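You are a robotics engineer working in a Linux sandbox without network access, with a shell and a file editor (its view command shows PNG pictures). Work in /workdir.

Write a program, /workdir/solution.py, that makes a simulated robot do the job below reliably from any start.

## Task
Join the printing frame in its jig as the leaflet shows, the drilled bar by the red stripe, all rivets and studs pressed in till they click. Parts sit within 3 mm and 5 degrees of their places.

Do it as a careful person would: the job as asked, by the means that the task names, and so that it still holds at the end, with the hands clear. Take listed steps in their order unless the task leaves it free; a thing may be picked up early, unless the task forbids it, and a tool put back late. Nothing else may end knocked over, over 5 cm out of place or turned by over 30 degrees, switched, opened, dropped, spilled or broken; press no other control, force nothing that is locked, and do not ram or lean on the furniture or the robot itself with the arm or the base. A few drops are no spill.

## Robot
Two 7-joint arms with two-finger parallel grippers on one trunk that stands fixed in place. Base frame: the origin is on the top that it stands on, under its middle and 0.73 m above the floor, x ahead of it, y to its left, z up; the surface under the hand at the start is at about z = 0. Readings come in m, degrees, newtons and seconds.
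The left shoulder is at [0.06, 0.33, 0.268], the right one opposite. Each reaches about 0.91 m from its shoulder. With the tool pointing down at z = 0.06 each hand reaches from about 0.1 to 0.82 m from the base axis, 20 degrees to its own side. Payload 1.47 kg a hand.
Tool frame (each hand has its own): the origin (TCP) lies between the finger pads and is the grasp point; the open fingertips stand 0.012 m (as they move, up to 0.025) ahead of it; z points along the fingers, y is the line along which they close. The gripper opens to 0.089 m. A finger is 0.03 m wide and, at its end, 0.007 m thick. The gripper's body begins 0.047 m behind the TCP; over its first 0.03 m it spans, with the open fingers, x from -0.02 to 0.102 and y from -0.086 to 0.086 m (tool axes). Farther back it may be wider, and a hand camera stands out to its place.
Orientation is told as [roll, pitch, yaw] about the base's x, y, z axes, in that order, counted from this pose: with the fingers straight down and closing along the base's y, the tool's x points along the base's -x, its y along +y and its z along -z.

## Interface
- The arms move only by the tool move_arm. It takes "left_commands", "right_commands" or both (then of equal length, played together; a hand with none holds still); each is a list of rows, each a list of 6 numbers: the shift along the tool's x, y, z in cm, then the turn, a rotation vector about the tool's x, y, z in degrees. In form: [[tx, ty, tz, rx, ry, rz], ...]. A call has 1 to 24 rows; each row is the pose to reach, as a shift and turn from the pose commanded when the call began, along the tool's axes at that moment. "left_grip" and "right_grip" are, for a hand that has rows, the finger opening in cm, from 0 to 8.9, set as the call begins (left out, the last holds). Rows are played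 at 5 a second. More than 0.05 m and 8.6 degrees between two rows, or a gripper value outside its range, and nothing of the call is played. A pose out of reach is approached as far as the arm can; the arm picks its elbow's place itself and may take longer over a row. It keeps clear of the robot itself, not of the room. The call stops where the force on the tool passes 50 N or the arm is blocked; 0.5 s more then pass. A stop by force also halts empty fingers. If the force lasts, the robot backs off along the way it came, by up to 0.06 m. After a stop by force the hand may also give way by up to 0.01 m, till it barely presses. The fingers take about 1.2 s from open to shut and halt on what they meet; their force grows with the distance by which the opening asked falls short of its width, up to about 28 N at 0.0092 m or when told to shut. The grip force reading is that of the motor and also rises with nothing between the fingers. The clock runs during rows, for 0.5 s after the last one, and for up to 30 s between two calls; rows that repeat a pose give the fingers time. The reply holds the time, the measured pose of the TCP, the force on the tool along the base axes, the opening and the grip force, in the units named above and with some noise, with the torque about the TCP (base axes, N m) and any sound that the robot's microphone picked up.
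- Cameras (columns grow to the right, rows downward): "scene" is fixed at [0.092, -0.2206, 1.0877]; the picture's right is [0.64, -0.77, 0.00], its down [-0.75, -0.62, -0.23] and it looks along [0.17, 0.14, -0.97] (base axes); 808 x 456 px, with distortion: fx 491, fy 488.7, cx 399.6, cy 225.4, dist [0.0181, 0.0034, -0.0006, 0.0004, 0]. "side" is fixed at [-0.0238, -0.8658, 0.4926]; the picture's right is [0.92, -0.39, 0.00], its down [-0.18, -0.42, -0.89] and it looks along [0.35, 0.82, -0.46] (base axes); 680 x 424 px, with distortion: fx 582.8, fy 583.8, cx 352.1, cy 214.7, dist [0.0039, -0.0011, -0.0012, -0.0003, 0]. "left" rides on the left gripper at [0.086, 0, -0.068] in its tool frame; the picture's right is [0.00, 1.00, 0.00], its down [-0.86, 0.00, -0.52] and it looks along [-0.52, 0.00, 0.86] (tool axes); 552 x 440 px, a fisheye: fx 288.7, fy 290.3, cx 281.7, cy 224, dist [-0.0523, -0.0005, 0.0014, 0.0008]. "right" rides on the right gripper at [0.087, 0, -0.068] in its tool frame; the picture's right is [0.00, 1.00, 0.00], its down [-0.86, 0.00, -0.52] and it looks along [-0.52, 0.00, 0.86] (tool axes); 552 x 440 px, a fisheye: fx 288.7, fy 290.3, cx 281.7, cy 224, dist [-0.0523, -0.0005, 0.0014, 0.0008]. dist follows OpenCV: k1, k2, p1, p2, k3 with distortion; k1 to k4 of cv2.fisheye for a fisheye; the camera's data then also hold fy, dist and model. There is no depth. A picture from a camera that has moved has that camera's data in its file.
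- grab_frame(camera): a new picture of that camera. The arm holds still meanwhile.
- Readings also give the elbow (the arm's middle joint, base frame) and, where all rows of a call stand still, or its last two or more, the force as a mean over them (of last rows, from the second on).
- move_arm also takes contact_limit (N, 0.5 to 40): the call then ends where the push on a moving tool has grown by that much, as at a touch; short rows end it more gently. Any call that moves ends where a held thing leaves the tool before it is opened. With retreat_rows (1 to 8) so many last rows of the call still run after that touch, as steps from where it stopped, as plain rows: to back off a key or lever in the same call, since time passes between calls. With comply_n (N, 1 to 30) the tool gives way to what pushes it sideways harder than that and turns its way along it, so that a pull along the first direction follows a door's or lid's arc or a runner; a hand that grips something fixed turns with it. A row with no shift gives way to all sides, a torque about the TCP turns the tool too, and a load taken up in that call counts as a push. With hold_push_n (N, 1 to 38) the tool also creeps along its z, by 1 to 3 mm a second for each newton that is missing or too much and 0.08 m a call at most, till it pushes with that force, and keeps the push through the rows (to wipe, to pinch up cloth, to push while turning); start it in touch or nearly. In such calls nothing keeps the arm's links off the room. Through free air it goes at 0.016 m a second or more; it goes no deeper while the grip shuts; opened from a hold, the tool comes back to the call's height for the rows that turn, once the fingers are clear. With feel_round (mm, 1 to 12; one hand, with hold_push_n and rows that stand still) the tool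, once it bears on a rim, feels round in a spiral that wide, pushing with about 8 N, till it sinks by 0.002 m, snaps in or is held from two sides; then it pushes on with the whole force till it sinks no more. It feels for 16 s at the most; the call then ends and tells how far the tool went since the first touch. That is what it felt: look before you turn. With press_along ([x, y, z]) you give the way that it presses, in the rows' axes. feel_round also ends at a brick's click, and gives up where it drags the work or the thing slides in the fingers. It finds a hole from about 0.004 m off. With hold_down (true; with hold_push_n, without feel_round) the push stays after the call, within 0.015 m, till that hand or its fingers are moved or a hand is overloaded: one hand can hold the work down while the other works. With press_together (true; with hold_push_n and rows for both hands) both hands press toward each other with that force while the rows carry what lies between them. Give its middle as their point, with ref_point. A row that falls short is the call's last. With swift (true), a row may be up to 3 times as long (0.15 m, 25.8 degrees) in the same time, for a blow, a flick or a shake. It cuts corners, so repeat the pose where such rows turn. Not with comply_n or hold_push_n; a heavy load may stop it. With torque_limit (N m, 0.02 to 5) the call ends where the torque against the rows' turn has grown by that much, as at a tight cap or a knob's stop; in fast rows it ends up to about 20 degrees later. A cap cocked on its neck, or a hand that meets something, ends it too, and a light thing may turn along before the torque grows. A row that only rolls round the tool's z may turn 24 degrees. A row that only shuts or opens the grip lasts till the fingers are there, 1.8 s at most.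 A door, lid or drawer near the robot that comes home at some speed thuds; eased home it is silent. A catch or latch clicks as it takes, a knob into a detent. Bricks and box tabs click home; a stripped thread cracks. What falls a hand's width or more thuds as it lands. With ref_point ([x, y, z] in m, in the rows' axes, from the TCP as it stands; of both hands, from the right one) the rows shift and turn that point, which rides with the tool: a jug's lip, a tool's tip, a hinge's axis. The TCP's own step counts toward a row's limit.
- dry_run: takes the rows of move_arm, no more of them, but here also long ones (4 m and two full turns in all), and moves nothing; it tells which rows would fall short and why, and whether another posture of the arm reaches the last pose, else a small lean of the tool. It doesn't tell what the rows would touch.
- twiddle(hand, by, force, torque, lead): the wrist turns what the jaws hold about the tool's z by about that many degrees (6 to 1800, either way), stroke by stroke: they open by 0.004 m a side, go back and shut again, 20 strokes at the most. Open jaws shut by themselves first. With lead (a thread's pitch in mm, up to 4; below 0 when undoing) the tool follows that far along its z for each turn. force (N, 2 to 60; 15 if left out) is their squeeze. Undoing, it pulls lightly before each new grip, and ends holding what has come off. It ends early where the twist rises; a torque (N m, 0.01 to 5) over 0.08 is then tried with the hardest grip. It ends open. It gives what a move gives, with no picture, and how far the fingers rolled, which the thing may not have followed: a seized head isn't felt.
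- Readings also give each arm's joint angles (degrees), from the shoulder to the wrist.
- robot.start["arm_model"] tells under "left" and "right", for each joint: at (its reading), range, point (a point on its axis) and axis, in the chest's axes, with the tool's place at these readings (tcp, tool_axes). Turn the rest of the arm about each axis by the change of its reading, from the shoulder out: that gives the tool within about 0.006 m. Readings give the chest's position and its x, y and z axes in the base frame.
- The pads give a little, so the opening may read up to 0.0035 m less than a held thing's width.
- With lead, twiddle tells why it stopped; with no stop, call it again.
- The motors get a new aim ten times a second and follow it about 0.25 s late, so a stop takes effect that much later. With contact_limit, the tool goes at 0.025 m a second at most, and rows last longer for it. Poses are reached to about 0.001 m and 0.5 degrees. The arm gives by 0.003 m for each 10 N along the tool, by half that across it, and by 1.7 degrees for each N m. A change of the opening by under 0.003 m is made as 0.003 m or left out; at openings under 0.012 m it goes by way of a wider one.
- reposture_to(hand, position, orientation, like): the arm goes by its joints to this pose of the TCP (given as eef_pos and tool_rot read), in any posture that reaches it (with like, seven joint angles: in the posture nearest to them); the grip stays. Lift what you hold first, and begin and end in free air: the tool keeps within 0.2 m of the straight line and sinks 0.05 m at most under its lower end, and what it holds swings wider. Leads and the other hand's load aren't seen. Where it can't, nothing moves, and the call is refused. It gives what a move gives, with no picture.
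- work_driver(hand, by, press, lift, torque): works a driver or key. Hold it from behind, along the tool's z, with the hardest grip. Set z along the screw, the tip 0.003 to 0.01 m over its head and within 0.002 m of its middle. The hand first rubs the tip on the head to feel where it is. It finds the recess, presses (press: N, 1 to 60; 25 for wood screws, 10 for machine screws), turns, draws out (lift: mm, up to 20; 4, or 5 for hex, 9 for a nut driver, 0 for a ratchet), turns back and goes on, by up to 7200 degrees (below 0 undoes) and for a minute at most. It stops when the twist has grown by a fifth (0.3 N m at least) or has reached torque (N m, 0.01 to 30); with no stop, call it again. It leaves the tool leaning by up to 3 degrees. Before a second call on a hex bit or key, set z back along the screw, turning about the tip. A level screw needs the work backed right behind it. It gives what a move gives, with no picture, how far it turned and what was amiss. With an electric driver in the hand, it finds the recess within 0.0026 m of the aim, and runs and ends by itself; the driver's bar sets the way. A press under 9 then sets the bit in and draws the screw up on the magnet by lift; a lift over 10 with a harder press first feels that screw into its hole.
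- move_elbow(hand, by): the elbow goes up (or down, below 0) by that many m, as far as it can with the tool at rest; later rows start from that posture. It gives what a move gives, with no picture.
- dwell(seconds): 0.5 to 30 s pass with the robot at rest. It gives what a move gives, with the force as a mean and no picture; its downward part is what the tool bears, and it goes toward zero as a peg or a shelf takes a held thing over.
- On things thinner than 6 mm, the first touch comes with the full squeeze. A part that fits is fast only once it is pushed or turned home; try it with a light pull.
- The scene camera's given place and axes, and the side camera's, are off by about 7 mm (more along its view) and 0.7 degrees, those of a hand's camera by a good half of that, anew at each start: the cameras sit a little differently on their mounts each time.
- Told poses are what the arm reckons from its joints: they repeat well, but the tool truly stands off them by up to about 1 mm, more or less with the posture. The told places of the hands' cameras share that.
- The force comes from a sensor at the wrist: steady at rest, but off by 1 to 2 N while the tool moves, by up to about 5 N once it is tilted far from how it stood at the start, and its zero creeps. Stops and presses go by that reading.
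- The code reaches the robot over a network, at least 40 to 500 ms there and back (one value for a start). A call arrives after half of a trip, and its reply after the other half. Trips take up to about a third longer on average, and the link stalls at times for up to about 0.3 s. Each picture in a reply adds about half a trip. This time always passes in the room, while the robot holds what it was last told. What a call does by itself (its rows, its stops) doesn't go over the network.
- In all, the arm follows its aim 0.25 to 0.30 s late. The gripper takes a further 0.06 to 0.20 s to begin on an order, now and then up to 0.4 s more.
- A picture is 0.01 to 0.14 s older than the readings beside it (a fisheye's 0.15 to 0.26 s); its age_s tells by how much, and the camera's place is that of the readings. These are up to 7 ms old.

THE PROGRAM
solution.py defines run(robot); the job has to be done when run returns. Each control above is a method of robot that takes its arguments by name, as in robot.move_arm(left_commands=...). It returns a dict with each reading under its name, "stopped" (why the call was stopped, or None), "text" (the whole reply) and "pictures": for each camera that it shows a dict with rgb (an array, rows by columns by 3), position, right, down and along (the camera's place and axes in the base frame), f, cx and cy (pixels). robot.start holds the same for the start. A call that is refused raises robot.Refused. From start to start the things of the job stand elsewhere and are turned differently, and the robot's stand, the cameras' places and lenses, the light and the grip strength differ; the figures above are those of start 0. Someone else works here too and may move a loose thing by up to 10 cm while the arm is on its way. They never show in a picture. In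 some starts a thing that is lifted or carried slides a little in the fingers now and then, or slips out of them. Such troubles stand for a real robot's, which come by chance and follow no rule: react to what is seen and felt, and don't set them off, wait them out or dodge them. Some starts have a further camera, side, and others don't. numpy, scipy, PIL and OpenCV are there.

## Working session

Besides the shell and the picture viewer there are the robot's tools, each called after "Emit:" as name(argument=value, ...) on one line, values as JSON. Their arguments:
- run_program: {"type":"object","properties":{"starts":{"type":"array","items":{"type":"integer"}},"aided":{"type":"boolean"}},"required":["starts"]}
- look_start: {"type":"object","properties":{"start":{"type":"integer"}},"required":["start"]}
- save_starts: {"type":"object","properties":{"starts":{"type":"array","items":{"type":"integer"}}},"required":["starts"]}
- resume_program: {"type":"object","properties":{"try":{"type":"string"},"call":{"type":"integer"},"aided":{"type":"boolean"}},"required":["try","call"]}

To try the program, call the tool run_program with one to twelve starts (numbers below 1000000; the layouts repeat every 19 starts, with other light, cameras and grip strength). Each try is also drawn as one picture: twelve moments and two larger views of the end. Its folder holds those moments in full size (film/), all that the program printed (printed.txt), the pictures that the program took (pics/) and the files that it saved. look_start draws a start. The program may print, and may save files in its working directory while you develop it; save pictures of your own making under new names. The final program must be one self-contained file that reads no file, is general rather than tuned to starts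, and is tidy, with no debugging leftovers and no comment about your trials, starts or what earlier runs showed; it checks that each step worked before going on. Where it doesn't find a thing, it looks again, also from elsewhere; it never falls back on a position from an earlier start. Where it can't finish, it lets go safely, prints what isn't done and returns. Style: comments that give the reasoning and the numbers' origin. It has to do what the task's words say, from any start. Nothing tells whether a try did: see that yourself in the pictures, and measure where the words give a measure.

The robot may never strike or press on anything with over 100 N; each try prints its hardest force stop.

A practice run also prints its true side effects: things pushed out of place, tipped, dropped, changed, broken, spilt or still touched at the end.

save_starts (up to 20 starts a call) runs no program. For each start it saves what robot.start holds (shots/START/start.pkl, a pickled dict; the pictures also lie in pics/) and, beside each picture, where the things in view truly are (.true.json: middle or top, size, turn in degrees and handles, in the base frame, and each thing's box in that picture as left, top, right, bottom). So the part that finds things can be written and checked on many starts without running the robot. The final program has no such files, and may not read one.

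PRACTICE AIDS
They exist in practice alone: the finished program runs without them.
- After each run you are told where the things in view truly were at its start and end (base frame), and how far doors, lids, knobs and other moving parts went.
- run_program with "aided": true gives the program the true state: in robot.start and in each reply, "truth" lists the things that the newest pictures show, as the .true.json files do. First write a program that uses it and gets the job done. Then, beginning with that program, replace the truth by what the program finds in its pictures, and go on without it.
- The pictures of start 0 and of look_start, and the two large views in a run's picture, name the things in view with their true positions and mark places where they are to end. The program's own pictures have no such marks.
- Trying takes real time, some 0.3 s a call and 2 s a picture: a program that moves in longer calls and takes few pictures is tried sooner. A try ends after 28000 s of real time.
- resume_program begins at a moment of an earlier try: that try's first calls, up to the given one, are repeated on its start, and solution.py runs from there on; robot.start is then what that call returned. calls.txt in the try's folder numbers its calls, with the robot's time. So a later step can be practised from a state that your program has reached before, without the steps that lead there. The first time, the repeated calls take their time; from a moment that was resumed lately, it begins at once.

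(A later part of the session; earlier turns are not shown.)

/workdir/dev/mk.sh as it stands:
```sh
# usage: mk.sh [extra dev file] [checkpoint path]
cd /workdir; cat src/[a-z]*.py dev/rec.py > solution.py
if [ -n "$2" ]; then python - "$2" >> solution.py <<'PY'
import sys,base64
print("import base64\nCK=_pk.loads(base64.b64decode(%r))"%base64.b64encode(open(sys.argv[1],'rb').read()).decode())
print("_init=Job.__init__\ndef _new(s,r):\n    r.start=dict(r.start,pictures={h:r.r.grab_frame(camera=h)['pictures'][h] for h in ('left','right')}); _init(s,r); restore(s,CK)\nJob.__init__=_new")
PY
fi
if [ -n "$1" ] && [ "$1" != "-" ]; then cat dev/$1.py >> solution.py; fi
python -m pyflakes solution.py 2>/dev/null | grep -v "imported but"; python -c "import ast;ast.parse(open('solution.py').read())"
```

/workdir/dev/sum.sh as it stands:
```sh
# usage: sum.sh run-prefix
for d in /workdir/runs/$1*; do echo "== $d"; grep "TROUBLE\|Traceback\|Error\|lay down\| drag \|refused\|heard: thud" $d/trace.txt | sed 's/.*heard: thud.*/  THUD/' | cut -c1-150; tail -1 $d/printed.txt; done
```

Emit:
run_program(starts=[39,40,45])

```text
start 39: the program ran to its end; ended at 851 s after 441 calls; force stops 0; side effects: none; picture: runs/016_start39/film.png
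truly, at the start (base frame, m): frame jig middle [0.358, -0.061, 0.015], turned -90.0 degrees; short bar middle [0.319, 0.35, 0.021], turned 2.0 degrees; drilled long bar middle [0.297, 0.265, 0.021], turned 178.0 degrees; short bar middle [0.31, 0.211, 0.021], turned 6.0 degrees; plain long bar middle [0.316, 0.153, 0.021], turned 6.0 degrees; black push rivet middle [0.289, -0.249, 0.007], turned 169.0 degrees; black push rivet middle [0.355, -0.479, 0.016], turned 104.0 degrees; black push rivet middle [0.35, -0.25, 0.007], turned 177.0 degrees; black push rivet middle [0.404, -0.467, 0.028], turned -120.0 degrees; red register stud middle [0.491, -0.447, 0.036], turned -120.0 degrees; red register stud middle [0.461, -0.499, 0.036], turned -120.0 degrees; frame leaflet middle [0.635, -0.005, 0.133], turned -89.0 degrees; rivet board middle [0.419, -0.441, 0.017], turned -120.0 degrees; timber board middle [0.31, 0.24, 0.009], turned -84.0 degrees
truly, at the end (base frame, m): frame jig middle [0.358, -0.061, 0.015], turned -90.0 degrees; short bar middle [0.359, 0.056, 0.024], turned 180.0 degrees; drilled long bar middle [0.451, -0.06, 0.024], turned -90.0 degrees; short bar middle [0.359, -0.177, 0.024], turned 180.0 degrees; plain long bar middle [0.267, -0.06, 0.024], turned 90.0 degrees; black push rivet middle [0.451, 0.057, 0.031], turned -105.0 degrees; black push rivet middle [0.267, -0.177, 0.031], turned -32.0 degrees; black push rivet middle [0.267, 0.057, 0.031], turned -19.0 degrees; black push rivet middle [0.451, -0.177, 0.031], turned -71.0 degrees; red register stud middle [0.451, -0.01, 0.039], turned -151.0 degrees; red register stud middle [0.451, -0.11, 0.039], turned -28.0 degrees; rivet board middle [0.419, -0.441, 0.017], turned -120.0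 degrees; timber board middle [0.31, 0.24, 0.009], turned -84.0 degrees
The frame is joined.

start 40: the program ran to its end; ended at 930 s after 518 calls; force stops 0; side effects: none; picture: runs/016_start40/film.png
truly, at the start (base frame, m): frame jig middle [0.358, -0.061, 0.015], turned -90.0 degrees; short bar middle [0.345, 0.359, 0.018], turned 16.0 degrees; drilled long bar middle [0.304, 0.257, 0.021], turned 2.0 degrees; short bar middle [0.306, 0.199, 0.021], turned 2.0 degrees; plain long bar middle [0.308, 0.141, 0.021], turned 2.0 degrees; black push rivet middle [0.309, -0.253, 0.007], turned 25.0 degrees; black push rivet middle [0.356, -0.472, 0.016], turned -34.0 degrees; black push rivet middle [0.372, -0.24, 0.007], turned -50.0 degrees; black push rivet middle [0.403, -0.456, 0.028], turned -120.0 degrees; red register stud middle [0.49, -0.435, 0.036], turned -120.0 degrees; red register stud middle [0.46, -0.488, 0.036], turned -120.0 degrees; rivet board middle [0.418, -0.429, 0.017], turned -120.0 degrees; frame leaflet middle [0.63, -0.076, 0.133], turned -99.0 degrees; timber board middle [0.308, 0.228, 0.009], turned -88.0 degrees
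truly, at the end (base frame, m): frame jig middle [0.358, -0.061, 0.015], turned -90.0 degrees; short bar middle [0.359, 0.056, 0.024], turned 0.0 degrees; drilled long bar middle [0.451, -0.061, 0.024], turned 90.0 degrees; short bar middle [0.359, -0.178, 0.024], turned 180.0 degrees; plain long bar middle [0.267, -0.06, 0.024], turned 90.0 degrees; black push rivet middle [0.451, 0.056, 0.031], turned 116.0 degrees; black push rivet middle [0.267, -0.177, 0.031], turned 17.0 degrees; black push rivet middle [0.267, 0.057, 0.031], turned -21.0 degrees; black push rivet middle [0.451, -0.178, 0.031], turned 150.0 degrees; red register stud middle [0.451, -0.111, 0.039], turned -128.0 degrees; red register stud middle [0.451, -0.011, 0.039], turned -152.0 degrees; rivet board middle [0.418, -0.429, 0.017], turned -120.0 degrees; timber board middle [0.308, 0.228, 0.009], turned -88.0 degrees
second rivet: the rivet has slipped out of the fingers
The frame is joined.

start 45: the program ran to its end; ended at 720 s after 407 calls; force stops 0; side effects: none; picture: runs/016_start45/film.png
truly, at the start (base frame, m): frame jig middle [0.308, -0.055, 0.015], turned -10.0 degrees; short bar middle [0.32, 0.357, 0.021], turned 9.0 degrees; drilled long bar middle [0.329, 0.3, 0.021], turned 9.0 degrees; short bar middle [0.338, 0.242, 0.021], turned 9.0 degrees; plain long bar middle [0.346, 0.185, 0.021], turned 9.0 degrees; black push rivet middle [0.328, -0.395, 0.028], turned -90.0 degrees; black push rivet middle [0.327, -0.455, 0.028], turned -90.0 degrees; black push rivet middle [0.392, -0.236, 0.007], turned 30.0 degrees; black push rivet middle [0.392, -0.456, 0.028], turned -90.0 degrees; red register stud middle [0.458, -0.396, 0.036],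 turned -90.0 degrees; red register stud middle [0.457, -0.456, 0.036], turned -90.0 degrees; frame leaflet middle [0.641, -0.019, 0.133], turned -85.0 degrees; rivet board middle [0.392, -0.426, 0.017], turned -90.0 degrees; timber board middle [0.336, 0.272, 0.009], turned -81.0 degrees
truly, at the end (base frame, m): frame jig middle [0.308, -0.055, 0.015], turned -10.0 degrees; short bar middle [0.193, -0.034, 0.024], turned 80.0 degrees; drilled long bar middle [0.324, 0.036, 0.024], turned -10.0 degrees; short bar middle [0.424, -0.075, 0.024], turned 80.0 degrees; plain long bar middle [0.292, -0.145, 0.024], turned -10.0 degrees; black push rivet middle [0.209, 0.057, 0.031], turned -161.0 degrees; black push rivet middle [0.177, -0.124, 0.031], turned 79.0 degrees; black push rivet middle [0.407, -0.165, 0.031], turned -55.0 degrees; black push rivet middle [0.439, 0.016, 0.031], turned -161.0 degrees; red register stud middle [0.275, 0.045, 0.039], turned -42.0 degrees; red register stud middle [0.373, 0.028, 0.039], turned 130.0 degrees; rivet board middle [0.392, -0.426, 0.017], turned -90.0 degrees; timber board middle [0.336, 0.272, 0.009], turned -81.0 degrees
The frame is joined.
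```

```bash
cd /workdir; sh dev/sum.sh 016; ls runs/015_start45/ck_37*; sed -n 374,379p runs/015_start45/calls.txt | cut -c1-150; sh dev/mk.sh - runs/015_start45/ck_376.pkl
```

```text
== /workdir/runs/016_start39
  # 303 lay down [550.0, -330.0, 7.7] [-0.49  0.85 -0.21] fall 0.0 tool [ 0.02 -0.   -1.  ]
The frame is joined.
== /workdir/runs/016_start40
  # 222 TROUBLE the rivet has slipped out of the fingers
  # 305 lay down [400.0, -270.0, 7.8] [ 0.49  0.85 -0.21] fall 0.2 tool [-0.1  -0.18 -0.98]
  # 374 lay down [640.0, -450.0, 7.7] [-0.49  0.85 -0.21] fall 0.0 tool [-0.02 -0.   -1.  ]
The frame is joined.
== /workdir/runs/016_start45
  [refused reposture_to: it found no way there; nothing moved]
The frame is joined.
runs/015_start45/ck_376.pkl
374 663.3 s move_arm
375 664.3 s move_arm
376 666.3 s reposture_to
377 668.5 s reposture_to
378 669.7 s dwell
379 669.9 s grab_frame
```

Emit:
resume_program(try="015_start45", call=376)

```text
start 45: the program ran to its end; ended at 856 s after 110 calls; force stops 0; side effects: none; picture: runs/017_start45/film.png
truly, at the start (base frame, m): frame jig middle [0.308, -0.055, 0.015], turned -10.0 degrees; short bar middle [0.32, 0.357, 0.021], turned 9.0 degrees; drilled long bar middle [0.329, 0.3, 0.021], turned 9.0 degrees; short bar middle [0.338, 0.242, 0.021], turned 9.0 degrees; plain long bar middle [0.346, 0.185, 0.021], turned 9.0 degrees; black push rivet middle [0.328, -0.395, 0.028], turned -90.0 degrees; black push rivet middle [0.327, -0.455, 0.028], turned -90.0 degrees; black push rivet middle [0.392, -0.236, 0.007], turned 30.0 degrees; black push rivet middle [0.392, -0.456, 0.028], turned -90.0 degrees; red register stud middle [0.458, -0.396, 0.036], turned -90.0 degrees; red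 register stud middle [0.457, -0.456, 0.036], turned -90.0 degrees; frame leaflet middle [0.641, -0.019, 0.133], turned -85.0 degrees; rivet board middle [0.392, -0.426, 0.017], turned -90.0 degrees; timber board middle [0.336, 0.272, 0.009], turned -81.0 degrees
truly, at the end (base frame, m): frame jig middle [0.308, -0.055, 0.015], turned -10.0 degrees; short bar middle [0.193, -0.034, 0.024], turned 80.0 degrees; drilled long bar middle [0.325, 0.036, 0.024], turned -10.0 degrees; short bar middle [0.424, -0.075, 0.024], turned 80.0 degrees; plain long bar middle [0.292, -0.145, 0.024], turned -10.0 degrees; black push rivet middle [0.209, 0.057, 0.031], turned -42.0 degrees; black push rivet middle [0.177, -0.124, 0.031], turned 79.0 degrees; black push rivet middle [0.407, -0.165, 0.031], turned -66.0 degrees; black push rivet middle [0.44, 0.016, 0.031], turned -90.0 degrees; red register stud middle [0.275, 0.045, 0.039], turned 172.0 degrees; red register stud middle [0.374, 0.027, 0.039], turned 137.0 degrees; rivet board middle [0.392, -0.426, 0.017], turned -90.0 degrees; timber board middle [0.336, 0.272, 0.009], turned -81.0 degrees
The frame is joined.
```

```bash
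cd /workdir; grep "^  #" runs/017_start45/trace.txt | grep -v "   pin\|built" | cut -c1-200
```

```text
  # 376 ===== second stud 2 t=668
  # 397 survey [ 0.47 -0.27  0.02] [('stud', [473.3, -258.9, 20.2, -71.0, 159.1, 2.2])]
  # 406 pin [473.3, -258.9, 20.2] -> [473.5, -258.6, 20.5] [-0.01  0.    1.  ] [0.69 0.79]
  # 406 take stud [0.5, 0.0, 14.8] [ 0.71  0.   -0.71] opening 30.8 tool [-0.35  0.61 -0.71]
  # 413 below [ 0.1 -0.3  0.1] [-0.0, -0.0, -0.0] support 0.78
  # 416 width 20.1 of 19.8
  # 418 lay down [400.0, -270.0, 17.4] [ 0.98 -0.    0.21] fall 5.4 tool [-0.54  0.   -0.84]
  # 423 at -0.3253670906302811
  # 426 ===== second stud 3 t=760
  # 435 pin [399.6, -270.0, 17.0] -> [402.8, -270.6, 10.3] [ 1.    0.   -0.02] [0.75 0.8 ]
  # 435 take stud [-13.9, 0.0, 22.6] [-0.97 -0.    0.24] opening 30.8 tool [ 0.22  0.   -0.98]
  # 440 below [ 0.5 -0.1 -0.1] [0.0, -0.0, 0.1] support 0.73
  # 443 width 19.6 of 19.8
  # 452 in hand [2.  0.  1.2] [-0.0, 0.1, 0.0] support 0.67
  # 452 jig [0.5, -1.1, 0.3, 0.0, -0.1, -0.1] support 0.69
  # 452 hole [[-0.2, 0.9, -0.0]]
  # 454 tip (0, 0) sunk 10.6 of 10.8
  # 459 jig [0.1, -1.2, -0.3, 0.0, -0.1, -0.1] support 0.53
  # 467 jig [-0.3, 0.3, 0.5, 0.0, -0.0, -0.1] support 0.69
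  # 467 hole [[0.0, 0.4, -0.0]]
  # 469 touch [ 0.2 -0.2  1.7]
  # 470 pressed 20 False [1.3 1.4 1.2] [-2.6 -5.9 19.5]
  # 471 pressed 38 True [1.  1.1 0.2] [ -7.4 -15.6  38.8]
  # 472 ===== last look 1 t=839
```

View /workdir/runs/017_start45/film.png

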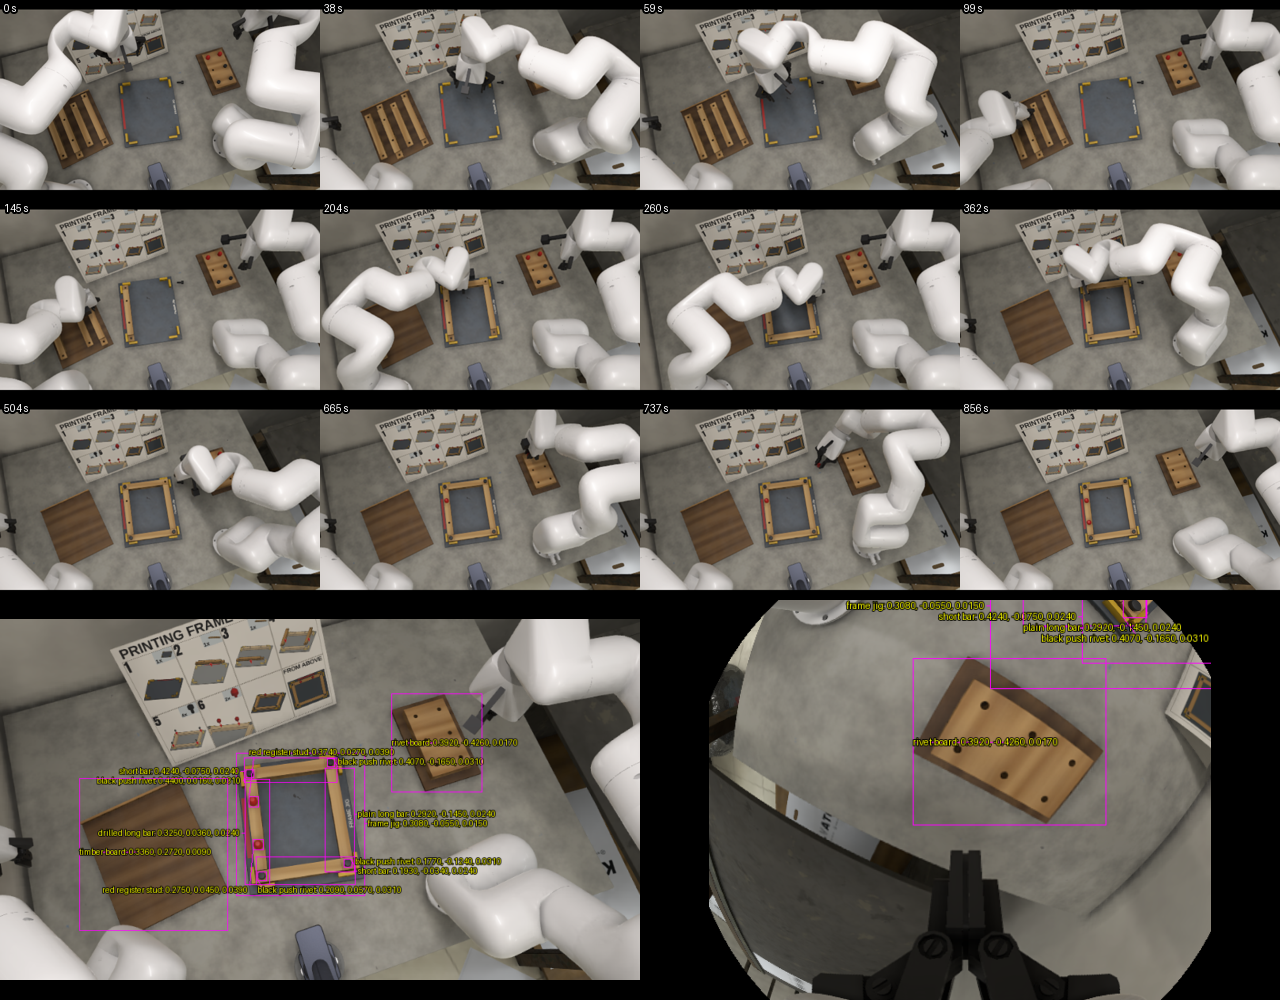

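```bash
cd /workdir; sh dev/mk.sh; cp -r src v/src_backup_6
```

```text
(no output)
```

Emit:
run_program(starts=[54,55,56,57,58,59,60,61,62,63,64,65])

```text
start 54: the program ran to its end; ended at 1740 s after 887 calls; force stops 0; side effects: none; picture: runs/018_start54/film.png
truly, at the start (base frame, m): frame jig middle [0.308, -0.011, 0.015], turned -90.0 degrees; short bar middle [0.357, 0.413, 0.021], turned -32.0 degrees; drilled long bar middle [0.294, 0.341, 0.021], turned -11.0 degrees; short bar middle [0.283, 0.284, 0.021], turned -11.0 degrees; plain long bar middle [0.272, 0.227, 0.021], turned -11.0 degrees; black push rivet middle [0.322, -0.284, 0.016], turned 1.0 degrees; black push rivet middle [0.285, -0.43, 0.007], turned 22.0 degrees; black push rivet middle [0.339, -0.207, 0.007], turned -89.0 degrees; black push rivet middle [0.354, -0.386, 0.028], turned -104.0 degrees; red register stud middle [0.432, -0.344, 0.036], turned -104.0 degrees; red register stud middle [0.417, -0.402, 0.036], turned -104.0 degrees; rivet board middle [0.361, -0.357, 0.017], turned -104.0 degrees; frame leaflet middle [0.583, -0.016, 0.133], turned -85.0 degrees; timber board middle [0.291, 0.312, 0.009], turned -101.0 degrees
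truly, at the end (base frame, m): frame jig middle [0.308, -0.011, 0.015], turned -90.0 degrees; short bar middle [0.309, 0.107, 0.024], turned 180.0 degrees; drilled long bar middle [0.401, -0.01, 0.024], turned 90.0 degrees; short bar middle [0.309, -0.127, 0.024], turned 180.0 degrees; plain long bar middle [0.217, -0.01, 0.024], turned 90.0 degrees; black push rivet middle [0.322, -0.284, 0.016], turned 1.0 degrees; black push rivet middle [0.401, 0.107, 0.031], turned 166.0 degrees; black push rivet middle [0.217, 0.107, 0.031], turned -33.0 degrees; black push rivet middle [0.401, -0.127, 0.031], turned -134.0 degrees; red register stud middle [0.432, -0.344, 0.036], turned -104.0 degrees; red register stud middle [0.417, -0.402, 0.036], turned -104.0 degrees; rivet board middle [0.361, -0.357, 0.017], turned -104.0 degrees; timber board middle [0.291, 0.312, 0.009], turned -101.0 degrees
fourth rivet: a rivet isn't where it was
fourth rivet: a rivet isn't where it was
fourth rivet: a rivet isn't where it was
fourth rivet: a rivet isn't where it was
fourth rivet: a rivet isn't where it was
fourth rivet: a rivet isn't where it was
fourth rivet: a rivet isn't where it was
fourth rivet: a rivet isn't where it was
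fourth rivet: a rivet isn't where it was
fourth rivet: a rivet isn't where it was
fourth rivet: a rivet isn't where it was
fourth rivet: a rivet isn't where it was
fourth rivet: a rivet isn't where it was
fourth rivet: a rivet isn't where it was
fourth rivet: a rivet isn't where it was
fourth rivet: a rivet isn't where it was
Not done: fourth rivet, first stud, second stud

start 55: the program ran to its end; ended at 873 s after 479 calls; force stops 0; side effects: none; picture: runs/018_start55/film.png
truly, at the start (base frame, m): frame jig middle [0.308, -0.011, 0.015], turned -90.0 degrees; short bar middle [0.277, 0.418, 0.021], turned -4.0 degrees; drilled long bar middle [0.288, 0.337, 0.021], turned -13.0 degrees; short bar middle [0.276, 0.281, 0.021], turned -13.0 degrees; plain long bar middle [0.263, 0.224, 0.021], turned -13.0 degrees; black push rivet middle [0.313, -0.314, 0.028], turned -118.0 degrees; black push rivet middle [0.259, -0.405, 0.011], turned -124.0 degrees; black push rivet middle [0.272, -0.208, 0.007], turned 72.0 degrees; black push rivet middle [0.353, -0.437, 0.016], turned 175.0 degrees; red register stud middle [0.428, -0.375, 0.036], turned -118.0 degrees; red register stud middle [0.4, -0.428, 0.036], turned -118.0 degrees; rivet board middle [0.357, -0.371, 0.017], turned -118.0 degrees; frame leaflet middle [0.59, 0.021, 0.133], turned -84.0 degrees
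truly, at the end (base frame, m): frame jig middle [0.308, -0.011, 0.015], turned -90.0 degrees; short bar middle [0.309, 0.106, 0.024], turned 0.0 degrees; drilled long bar middle [0.401, -0.01, 0.024], turned 90.0 degrees; short bar middle [0.309, -0.127, 0.024], turned 0.0 degrees; plain long bar middle [0.217, -0.01, 0.024], turned 90.0 degrees; black push rivet middle [0.401, -0.127, 0.031], turned 30.0 degrees; black push rivet middle [0.401, 0.107, 0.031], turned 134.0 degrees; black push rivet middle [0.217, 0.107, 0.031], turned -33.0 degrees; black push rivet middle [0.217, -0.127, 0.031], turned 10.0 degrees; red register stud middle [0.401, 0.04, 0.039], turned -47.0 degrees; red register stud middle [0.401, -0.06, 0.039], turned -129.0 degrees; rivet board middle [0.357, -0.371, 0.017], turned -118.0 degrees; timber board middle [0.285, 0.308, 0.009], turned -103.0 degrees
The frame is joined.

start 56: the program ran to its end; ended at 1093 s after 519 calls; force stops 0; side effects: none; picture: runs/018_start56/film.png
truly, at the start (base frame, m): frame jig middle [0.308, -0.011, 0.015], turned -90.0 degrees; short bar middle [0.315, 0.413, 0.019], turned -150.0 degrees; drilled long bar middle [0.291, 0.311, 0.021], turned 5.0 degrees; short bar middle [0.296, 0.254, 0.021], turned 5.0 degrees; plain long bar middle [0.302, 0.196, 0.021], turned 5.0 degrees; black push rivet middle [0.258, -0.199, 0.007], turned -44.0 degrees; black push rivet middle [0.233, -0.381, 0.016], turned 138.0 degrees; black push rivet middle [0.286, -0.203, 0.007], turned -134.0 degrees; black push rivet middle [0.279, -0.386, 0.016], turned -39.0 degrees; red register stud middle [0.354, -0.294, 0.036], turned -92.0 degrees; red register stud middle [0.352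, -0.354, 0.036], turned -92.0 degrees; frame leaflet middle [0.588, 0.029, 0.133], turned -82.0 degrees; rivet board middle [0.288, -0.322, 0.017], turned -92.0 degrees; timber board middle [0.297, 0.283, 0.009], turned -85.0 degrees
truly, at the end (base frame, m): frame jig middle [0.308, -0.011, 0.015], turned -90.0 degrees; short bar middle [0.309, 0.107, 0.024], turned 180.0 degrees; drilled long bar middle [0.401, -0.01, 0.024], turned 90.0 degrees; short bar middle [0.309, -0.127, 0.024], turned 0.0 degrees; plain long bar middle [0.217, -0.01, 0.024], turned 90.0 degrees; black push rivet middle [0.217, 0.107, 0.031], turned -5.0 degrees; black push rivet middle [0.401, 0.107, 0.031], turned -91.0 degrees; black push rivet middle [0.401, -0.127, 0.031], turned 120.0 degrees; black push rivet middle [0.217, -0.127, 0.031], turned -137.0 degrees; red register stud middle [0.401, 0.04, 0.039], turned 12.0 degrees; red register stud middle [0.401, -0.06, 0.039], turned 70.0 degrees; rivet board middle [0.288, -0.322, 0.017], turned -92.0 degrees; timber board middle [0.297, 0.283, 0.009], turned -85.0 degrees
fourth rivet: the rivet has slipped out of the fingers
The frame is joined.

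start 57: the program ran to its end; ended at 844 s after 474 calls; force stops 0; side effects: none; picture: runs/018_start57/film.png
truly, at the start (base frame, m): frame jig middle [0.308, -0.011, 0.015], turned -90.0 degrees; short bar middle [0.356, 0.383, 0.021], turned 176.0 degrees; drilled long bar middle [0.31, 0.322, 0.021], turned -2.0 degrees; short bar middle [0.307, 0.264, 0.021], turned -2.0 degrees; plain long bar middle [0.305, 0.206, 0.021], turned -2.0 degrees; black push rivet middle [0.296, -0.227, 0.007], turned 63.0 degrees; black push rivet middle [0.271, -0.378, 0.028], turned -90.0 degrees; black push rivet middle [0.297, -0.196, 0.007], turned 35.0 degrees; black push rivet middle [0.373, -0.432, 0.008], turned -67.0 degrees; red register stud middle [0.401, -0.318, 0.036], turned -90.0 degrees; red register stud middle [0.401, -0.378, 0.036], turned -90.0 degrees; frame leaflet middle [0.578, 0.023, 0.133], turned -91.0 degrees; rivet board middle [0.336, -0.348, 0.017], turned -90.0 degrees; timber board middle [0.312, 0.293, 0.009], turned -92.0 degrees
truly, at the end (base frame, m): frame jig middle [0.308, -0.011, 0.015], turned -90.0 degrees; short bar middle [0.309, 0.106, 0.024], turned 0.0 degrees; drilled long bar middle [0.401, -0.011, 0.024], turned 90.0 degrees; short bar middle [0.309, -0.128, 0.024], turned 180.0 degrees; plain long bar middle [0.217, -0.011, 0.024], turned -90.0 degrees; black push rivet middle [0.217, 0.106, 0.031], turned 100.0 degrees; black push rivet middle [0.401, -0.128, 0.031], turned 101.0 degrees; black push rivet middle [0.401, 0.106, 0.031], turned -137.0 degrees; black push rivet middle [0.217, -0.128, 0.031], turned -171.0 degrees; red register stud middle [0.401, 0.039, 0.039], turned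 -161.0 degrees; red register stud middle [0.401, -0.061, 0.039], turned -140.0 degrees; rivet board middle [0.336, -0.348, 0.017], turned -90.0 degrees; timber board middle [0.312, 0.293, 0.009], turned -92.0 degrees
The frame is joined.

start 58: the program ran to its end; ended at 1016 s after 475 calls; force stops 0; side effects: none; picture: runs/018_start58/film.png
truly, at the start (base frame, m): frame jig middle [0.358, -0.061, 0.015], turned -90.0 degrees; short bar middle [0.319, 0.35, 0.021], turned 2.0 degrees; drilled long bar middle [0.297, 0.265, 0.021], turned 178.0 degrees; short bar middle [0.31, 0.211, 0.021], turned 6.0 degrees; plain long bar middle [0.316, 0.153, 0.021], turned 6.0 degrees; black push rivet middle [0.289, -0.249, 0.007], turned 169.0 degrees; black push rivet middle [0.356, -0.479, 0.016], turned 104.0 degrees; black push rivet middle [0.351, -0.25, 0.007], turned 177.0 degrees; black push rivet middle [0.405, -0.467, 0.028], turned -120.0 degrees; red register stud middle [0.491, -0.447, 0.036], turned -120.0 degrees; red register stud middle [0.461, -0.499, 0.036], turned -120.0 degrees; rivet board middle [0.419, -0.441, 0.017], turned -120.0 degrees; frame leaflet middle [0.635, -0.005, 0.133], turned -89.0 degrees; timber board middle [0.31, 0.24, 0.009], turned -84.0 degrees
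truly, at the end (base frame, m): frame jig middle [0.358, -0.061, 0.015], turned -90.0 degrees; short bar middle [0.359, 0.057, 0.024], turned 180.0 degrees; drilled long bar middle [0.451, -0.06, 0.024], turned -90.0 degrees; short bar middle [0.359, -0.177, 0.024], turned 180.0 degrees; plain long bar middle [0.267, -0.06, 0.024], turned 90.0 degrees; black push rivet middle [0.451, 0.057, 0.031], turned 93.0 degrees; black push rivet middle [0.267, -0.177, 0.031], turned -34.0 degrees; black push rivet middle [0.267, 0.057, 0.031], turned -20.0 degrees; black push rivet middle [0.451, -0.177, 0.031], turned -131.0 degrees; red register stud middle [0.451, -0.01, 0.039], turned -27.0 degrees; red register stud middle [0.451, -0.11, 0.039], turned -110.0 degrees; rivet board middle [0.419, -0.441, 0.017], turned -120.0 degrees; timber board middle [0.31, 0.24, 0.009], turned -84.0 degrees
The frame is joined.

start 59: the program ran to its end; ended at 812 s after 473 calls; force stops 0; side effects: none; picture: runs/018_start59/film.png
truly, at the start (base frame, m): frame jig middle [0.358, -0.061, 0.015], turned -90.0 degrees; short bar middle [0.344, 0.359, 0.018], turned 16.0 degrees; drilled long bar middle [0.304, 0.257, 0.021], turned 2.0 degrees; short bar middle [0.306, 0.199, 0.021], turned 2.0 degrees; plain long bar middle [0.308, 0.141, 0.021], turned 2.0 degrees; black push rivet middle [0.309, -0.253, 0.007], turned 25.0 degrees; black push rivet middle [0.357, -0.472, 0.016], turned -34.0 degrees; black push rivet middle [0.372, -0.239, 0.007], turned -50.0 degrees; black push rivet middle [0.404, -0.455, 0.028], turned -120.0 degrees; red register stud middle [0.49, -0.435, 0.036], turned -120.0 degrees; red register stud middle [0.46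, -0.487, 0.036], turned -120.0 degrees; frame leaflet middle [0.63, -0.075, 0.133], turned -99.0 degrees; rivet board middle [0.418, -0.429, 0.017], turned -120.0 degrees; timber board middle [0.308, 0.228, 0.009], turned -88.0 degrees
truly, at the end (base frame, m): frame jig middle [0.358, -0.061, 0.015], turned -90.0 degrees; short bar middle [0.359, 0.057, 0.024], turned 0.0 degrees; drilled long bar middle [0.451, -0.06, 0.024], turned 90.0 degrees; short bar middle [0.359, -0.178, 0.024], turned -180.0 degrees; plain long bar middle [0.267, -0.061, 0.024], turned 90.0 degrees; black push rivet middle [0.267, 0.056, 0.031], turned -135.0 degrees; black push rivet middle [0.267, -0.178, 0.031], turned -74.0 degrees; black push rivet middle [0.451, 0.057, 0.031], turned 137.0 degrees; black push rivet middle [0.451, -0.177, 0.031], turned 152.0 degrees; red register stud middle [0.451, -0.01, 0.039], turned -109.0 degrees; red register stud middle [0.451, -0.11, 0.039], turned 29.0 degrees; rivet board middle [0.418, -0.429, 0.017], turned -120.0 degrees; timber board middle [0.308, 0.228, 0.009], turned -88.0 degrees
second rivet: the second rivet doesn't seem to stand in its hole
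The frame is joined.

start 60: the program ran to its end; ended at 867 s after 418 calls; force stops 0; side effects: none; picture: runs/018_start60/film.png
truly, at the start (base frame, m): frame jig middle [0.315, -0.047, 0.015], turned -76.0 degrees; short bar middle [0.268, 0.407, 0.02], turned 16.0 degrees; drilled long bar middle [0.32, 0.319, 0.021], turned 5.0 degrees; short bar middle [0.325, 0.262, 0.021], turned 5.0 degrees; plain long bar middle [0.289, 0.19, 0.021], turned 10.0 degrees; black push rivet middle [0.244, -0.283, 0.028], turned -91.0 degrees; black push rivet middle [0.244, -0.415, 0.007], turned 64.0 degrees; black push rivet middle [0.309, -0.285, 0.028], turned -91.0 degrees; black push rivet middle [0.313, -0.429, 0.007], turned 74.0 degrees; red register stud middle [0.374, -0.286, 0.036], turned -91.0 degrees; red register stud middle [0.372, -0.346, 0.036], turned -91.0 degrees; frame leaflet middle [0.595, 0.0, 0.133], turned -92.0 degrees; rivet board middle [0.308, -0.315, 0.017], turned -91.0 degrees; timber board middle [0.325, 0.291, 0.009], turned -85.0 degrees
truly, at the end (base frame, m): frame jig middle [0.315, -0.047, 0.015], turned -76.0 degrees; short bar middle [0.288, 0.067, 0.024], turned -166.0 degrees; drilled long bar middle [0.405, -0.025, 0.024], turned 104.0 degrees; short bar middle [0.344, -0.161, 0.024], turned 14.0 degrees; plain long bar middle [0.227, -0.068, 0.024], turned -76.0 degrees; black push rivet middle [0.198, 0.045, 0.031], turned -108.0 degrees; black push rivet middle [0.377, 0.089, 0.031], turned -122.0 degrees; black push rivet middle [0.433, -0.138, 0.031], turned -88.0 degrees; black push rivet middle [0.255, -0.182, 0.031], turned 50.0 degrees; red register stud middle [0.393, 0.024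, 0.039], turned -26.0 degrees; red register stud middle [0.417, -0.073, 0.039], turned -126.0 degrees; rivet board middle [0.308, -0.315, 0.017], turned -91.0 degrees; timber board middle [0.325, 0.291, 0.009], turned -85.0 degrees
The frame is joined.

start 61: the program ran to its end; ended at 829 s after 483 calls; force stops 0; side effects: none; picture: runs/018_start61/film.png
truly, at the start (base frame, m): frame jig middle [0.358, -0.061, 0.015], turned -90.0 degrees; short bar middle [0.371, 0.353, 0.021], turned -24.0 degrees; drilled long bar middle [0.347, 0.3, 0.021], turned -24.0 degrees; short bar middle [0.324, 0.247, 0.021], turned -24.0 degrees; plain long bar middle [0.301, 0.194, 0.021], turned -24.0 degrees; black push rivet middle [0.296, -0.376, 0.028], turned -70.0 degrees; black push rivet middle [0.376, -0.537, 0.007], turned 50.0 degrees; black push rivet middle [0.311, -0.272, 0.007], turned -76.0 degrees; black push rivet middle [0.366, -0.449, 0.016], turned -167.0 degrees; red register stud middle [0.418, -0.332, 0.036], turned -70.0 degrees; red register stud middle [0.438, -0.388, 0.036], turned -70.0 degrees; frame leaflet middle [0.628, -0.041, 0.133], turned -90.0 degrees; rivet board middle [0.367, -0.382, 0.017], turned -70.0 degrees; timber board middle [0.338, 0.272, 0.009], turned -114.0 degrees
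truly, at the end (base frame, m): frame jig middle [0.358, -0.061, 0.015], turned -90.0 degrees; short bar middle [0.359, 0.056, 0.024], turned 0.0 degrees; drilled long bar middle [0.451, -0.061, 0.024], turned 90.0 degrees; short bar middle [0.359, -0.178, 0.024], turned 180.0 degrees; plain long bar middle [0.267, -0.061, 0.024], turned 90.0 degrees; black push rivet middle [0.451, -0.178, 0.031], turned 60.0 degrees; black push rivet middle [0.451, 0.056, 0.031], turned -30.0 degrees; black push rivet middle [0.267, 0.056, 0.031], turned -156.0 degrees; black push rivet middle [0.267, -0.178, 0.031], turned -6.0 degrees; red register stud middle [0.451, -0.011, 0.039], turned 38.0 degrees; red register stud middle [0.451, -0.111, 0.039], turned -143.0 degrees; rivet board middle [0.367, -0.382, 0.017], turned -70.0 degrees; timber board middle [0.338, 0.272, 0.009], turned -114.0 degrees
second rivet: the jig isn't where it was
second rivet: the jig isn't where it was
The frame is joined.

start 62: the program ran to its end; ended at 817 s after 465 calls; force stops 0; side effects: none; picture: runs/018_start62/film.png
truly, at the start (base frame, m): frame jig middle [0.308, -0.011, 0.015], turned -90.0 degrees; short bar middle [0.311, 0.416, 0.019], turned 36.0 degrees; drilled long bar middle [0.282, 0.313, 0.021], turned 5.0 degrees; short bar middle [0.287, 0.255, 0.021], turned 5.0 degrees; plain long bar middle [0.292, 0.197, 0.021], turned 5.0 degrees; black push rivet middle [0.256, -0.246, 0.028], turned -84.0 degrees; black push rivet middle [0.266, -0.409, 0.007], turned 123.0 degrees; black push rivet middle [0.298, -0.168, 0.013], turned 119.0 degrees; black push rivet middle [0.302, -0.328, 0.016], turned 141.0 degrees; red register stud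 middle [0.385, -0.233, 0.036], turned -84.0 degrees; red register stud middle [0.391, -0.292, 0.036], turned -84.0 degrees; rivet board middle [0.323, -0.269, 0.017], turned -84.0 degrees; frame leaflet middle [0.585, -0.051, 0.133], turned -90.0 degrees; timber board middle [0.287, 0.284, 0.009], turned -85.0 degrees
truly, at the end (base frame, m): frame jig middle [0.308, -0.011, 0.015], turned -90.0 degrees; short bar middle [0.309, 0.106, 0.024], turned 0.0 degrees; drilled long bar middle [0.401, -0.01, 0.024], turned 90.0 degrees; short bar middle [0.308, -0.128, 0.024], turned 0.0 degrees; plain long bar middle [0.217, -0.01, 0.024], turned 90.0 degrees; black push rivet middle [0.401, -0.127, 0.031], turned -134.0 degrees; black push rivet middle [0.217, 0.107, 0.031], turned -15.0 degrees; black push rivet middle [0.4, 0.107, 0.031], turned 93.0 degrees; black push rivet middle [0.217, -0.127, 0.031], turned -24.0 degrees; red register stud middle [0.4, 0.04, 0.039], turned -35.0 degrees; red register stud middle [0.401, -0.06, 0.039], turned 7.0 degrees; rivet board middle [0.323, -0.269, 0.017], turned -84.0 degrees; timber board middle [0.287, 0.284, 0.009], turned -85.0 degrees
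The frame is joined.

start 63: the program ran to its end; ended at 861 s after 439 calls; force stops 0; side effects: none; picture: runs/018_start63/film.png
truly, at the start (base frame, m): frame jig middle [0.358, -0.061, 0.015], turned -90.0 degrees; short bar middle [0.343, 0.349, 0.021], turned -17.0 degrees; drilled long bar middle [0.3, 0.302, 0.021], turned -13.0 degrees; short bar middle [0.308, 0.238, 0.021], turned -17.0 degrees; plain long bar middle [0.291, 0.182, 0.021], turned -17.0 degrees; black push rivet middle [0.345, -0.335, 0.028], turned -90.0 degrees; black push rivet middle [0.344, -0.454, 0.007], turned -119.0 degrees; black push rivet middle [0.321, -0.252, 0.007], turned -80.0 degrees; black push rivet middle [0.41, -0.395, 0.028], turned -90.0 degrees; red register stud middle [0.475, -0.336, 0.036], turned -90.0 degrees; red register stud middle [0.475, -0.396, 0.036], turned -90.0 degrees; rivet board middle [0.41, -0.365, 0.017], turned -90.0 degrees; frame leaflet middle [0.606, -0.033, 0.133], turned -90.0 degrees; timber board middle [0.32, 0.265, 0.009], turned -107.0 degrees
truly, at the end (base frame, m): frame jig middle [0.358, -0.061, 0.015], turned -90.0 degrees; short bar middle [0.359, 0.057, 0.024], turned 180.0 degrees; drilled long bar middle [0.451, -0.061, 0.024], turned 90.0 degrees; short bar middle [0.359, -0.178, 0.024], turned -180.0 degrees; plain long bar middle [0.267, -0.06, 0.024], turned 90.0 degrees; black push rivet middle [0.267, 0.057, 0.031], turned -141.0 degrees; black push rivet middle [0.267, -0.177, 0.031], turned -92.0 degrees; black push rivet middle [0.451, 0.056, 0.031], turned 130.0 degrees; black push rivet middle [0.451, -0.178, 0.031], turned -179.0 degrees; red register stud middle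 [0.451, -0.011, 0.039], turned -137.0 degrees; red register stud middle [0.451, -0.111, 0.039], turned -138.0 degrees; rivet board middle [0.41, -0.365, 0.017], turned -90.0 degrees; timber board middle [0.32, 0.265, 0.009], turned -107.0 degrees
The frame is joined.

start 64: the program ran to its end; ended at 735 s after 418 calls; force stops 0; side effects: none; picture: runs/018_start64/film.png
truly, at the start (base frame, m): frame jig middle [0.308, -0.055, 0.015], turned -10.0 degrees; short bar middle [0.32, 0.357, 0.021], turned 9.0 degrees; drilled long bar middle [0.329, 0.3, 0.021], turned 9.0 degrees; short bar middle [0.338, 0.242, 0.021], turned 9.0 degrees; plain long bar middle [0.346, 0.185, 0.021], turned 9.0 degrees; black push rivet middle [0.328, -0.395, 0.028], turned -90.0 degrees; black push rivet middle [0.327, -0.455, 0.028], turned -90.0 degrees; black push rivet middle [0.392, -0.236, 0.007], turned 30.0 degrees; black push rivet middle [0.392, -0.456, 0.028], turned -90.0 degrees; red register stud middle [0.458, -0.396, 0.036], turned -90.0 degrees; red register stud middle [0.457, -0.456, 0.036], turned -90.0 degrees; frame leaflet middle [0.641, -0.019, 0.133], turned -85.0 degrees; timber board middle [0.336, 0.272, 0.009], turned -81.0 degrees; rivet board middle [0.392, -0.426, 0.017], turned -90.0 degrees
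truly, at the end (base frame, m): frame jig middle [0.308, -0.055, 0.015], turned -10.0 degrees; short bar middle [0.193, -0.033, 0.024], turned -100.0 degrees; drilled long bar middle [0.325, 0.036, 0.024], turned -10.0 degrees; short bar middle [0.423, -0.075, 0.024], turned 80.0 degrees; plain long bar middle [0.292, -0.145, 0.024], turned -10.0 degrees; black push rivet middle [0.21, 0.057, 0.031], turned -159.0 degrees; black push rivet middle [0.177, -0.124, 0.031], turned 80.0 degrees; black push rivet middle [0.408, -0.165, 0.031], turned -42.0 degrees; black push rivet middle [0.44, 0.016, 0.031], turned -141.0 degrees; red register stud middle [0.276, 0.045, 0.039], turned -41.0 degrees; red register stud middle [0.374, 0.027, 0.039], turned 21.0 degrees; rivet board middle [0.392, -0.426, 0.017], turned -90.0 degrees; timber board middle [0.336, 0.272, 0.009], turned -81.0 degrees
first rivet: the first rivet doesn't seem to stand in its hole
The frame is joined.

start 65: the program ran to its end; ended at 1033 s after 505 calls; force stops 0; side effects: none; picture: runs/018_start65/film.png
truly, at the start (base frame, m): frame jig middle [0.358, -0.061, 0.015], turned -90.0 degrees; short bar middle [0.326, 0.361, 0.021], turned -1.0 degrees; drilled long bar middle [0.325, 0.303, 0.021], turned -1.0 degrees; short bar middle [0.325, 0.245, 0.021], turned -1.0 degrees; plain long bar middle [0.324, 0.187, 0.021], turned -1.0 degrees; black push rivet middle [0.293, -0.331, 0.028], turned -90.0 degrees; black push rivet middle [0.33, -0.454, 0.007], turned -101.0 degrees; black push rivet middle [0.349, -0.268, 0.007], turned -178.0 degrees; black push rivet middle [0.376, -0.456, 0.016], turned -73.0 degrees; red register stud middle [0.423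, -0.331, 0.036], turned -90.0 degrees; red register stud middle [0.423, -0.391, 0.036], turned -90.0 degrees; frame leaflet middle [0.615, -0.081, 0.133], turned -96.0 degrees; rivet board middle [0.358, -0.361, 0.017], turned -90.0 degrees; timber board middle [0.328, 0.274, 0.009], turned -91.0 degrees
truly, at the end (base frame, m): frame jig middle [0.358, -0.061, 0.015], turned -90.0 degrees; short bar middle [0.359, 0.056, 0.024], turned 180.0 degrees; drilled long bar middle [0.451, -0.06, 0.024], turned 90.0 degrees; short bar middle [0.359, -0.177, 0.024], turned 180.0 degrees; plain long bar middle [0.267, -0.06, 0.024], turned 90.0 degrees; black push rivet middle [0.451, -0.177, 0.031], turned 100.0 degrees; black push rivet middle [0.267, -0.177, 0.031], turned -28.0 degrees; black push rivet middle [0.267, 0.057, 0.031], turned 47.0 degrees; black push rivet middle [0.451, 0.057, 0.031], turned 115.0 degrees; red register stud middle [0.451, -0.01, 0.039], turned -161.0 degrees; red register stud middle [0.451, -0.11, 0.039], turned -39.0 degrees; rivet board middle [0.358, -0.361, 0.017], turned -90.0 degrees; timber board middle [0.328, 0.274, 0.009], turned -91.0 degrees
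The frame is joined.
```

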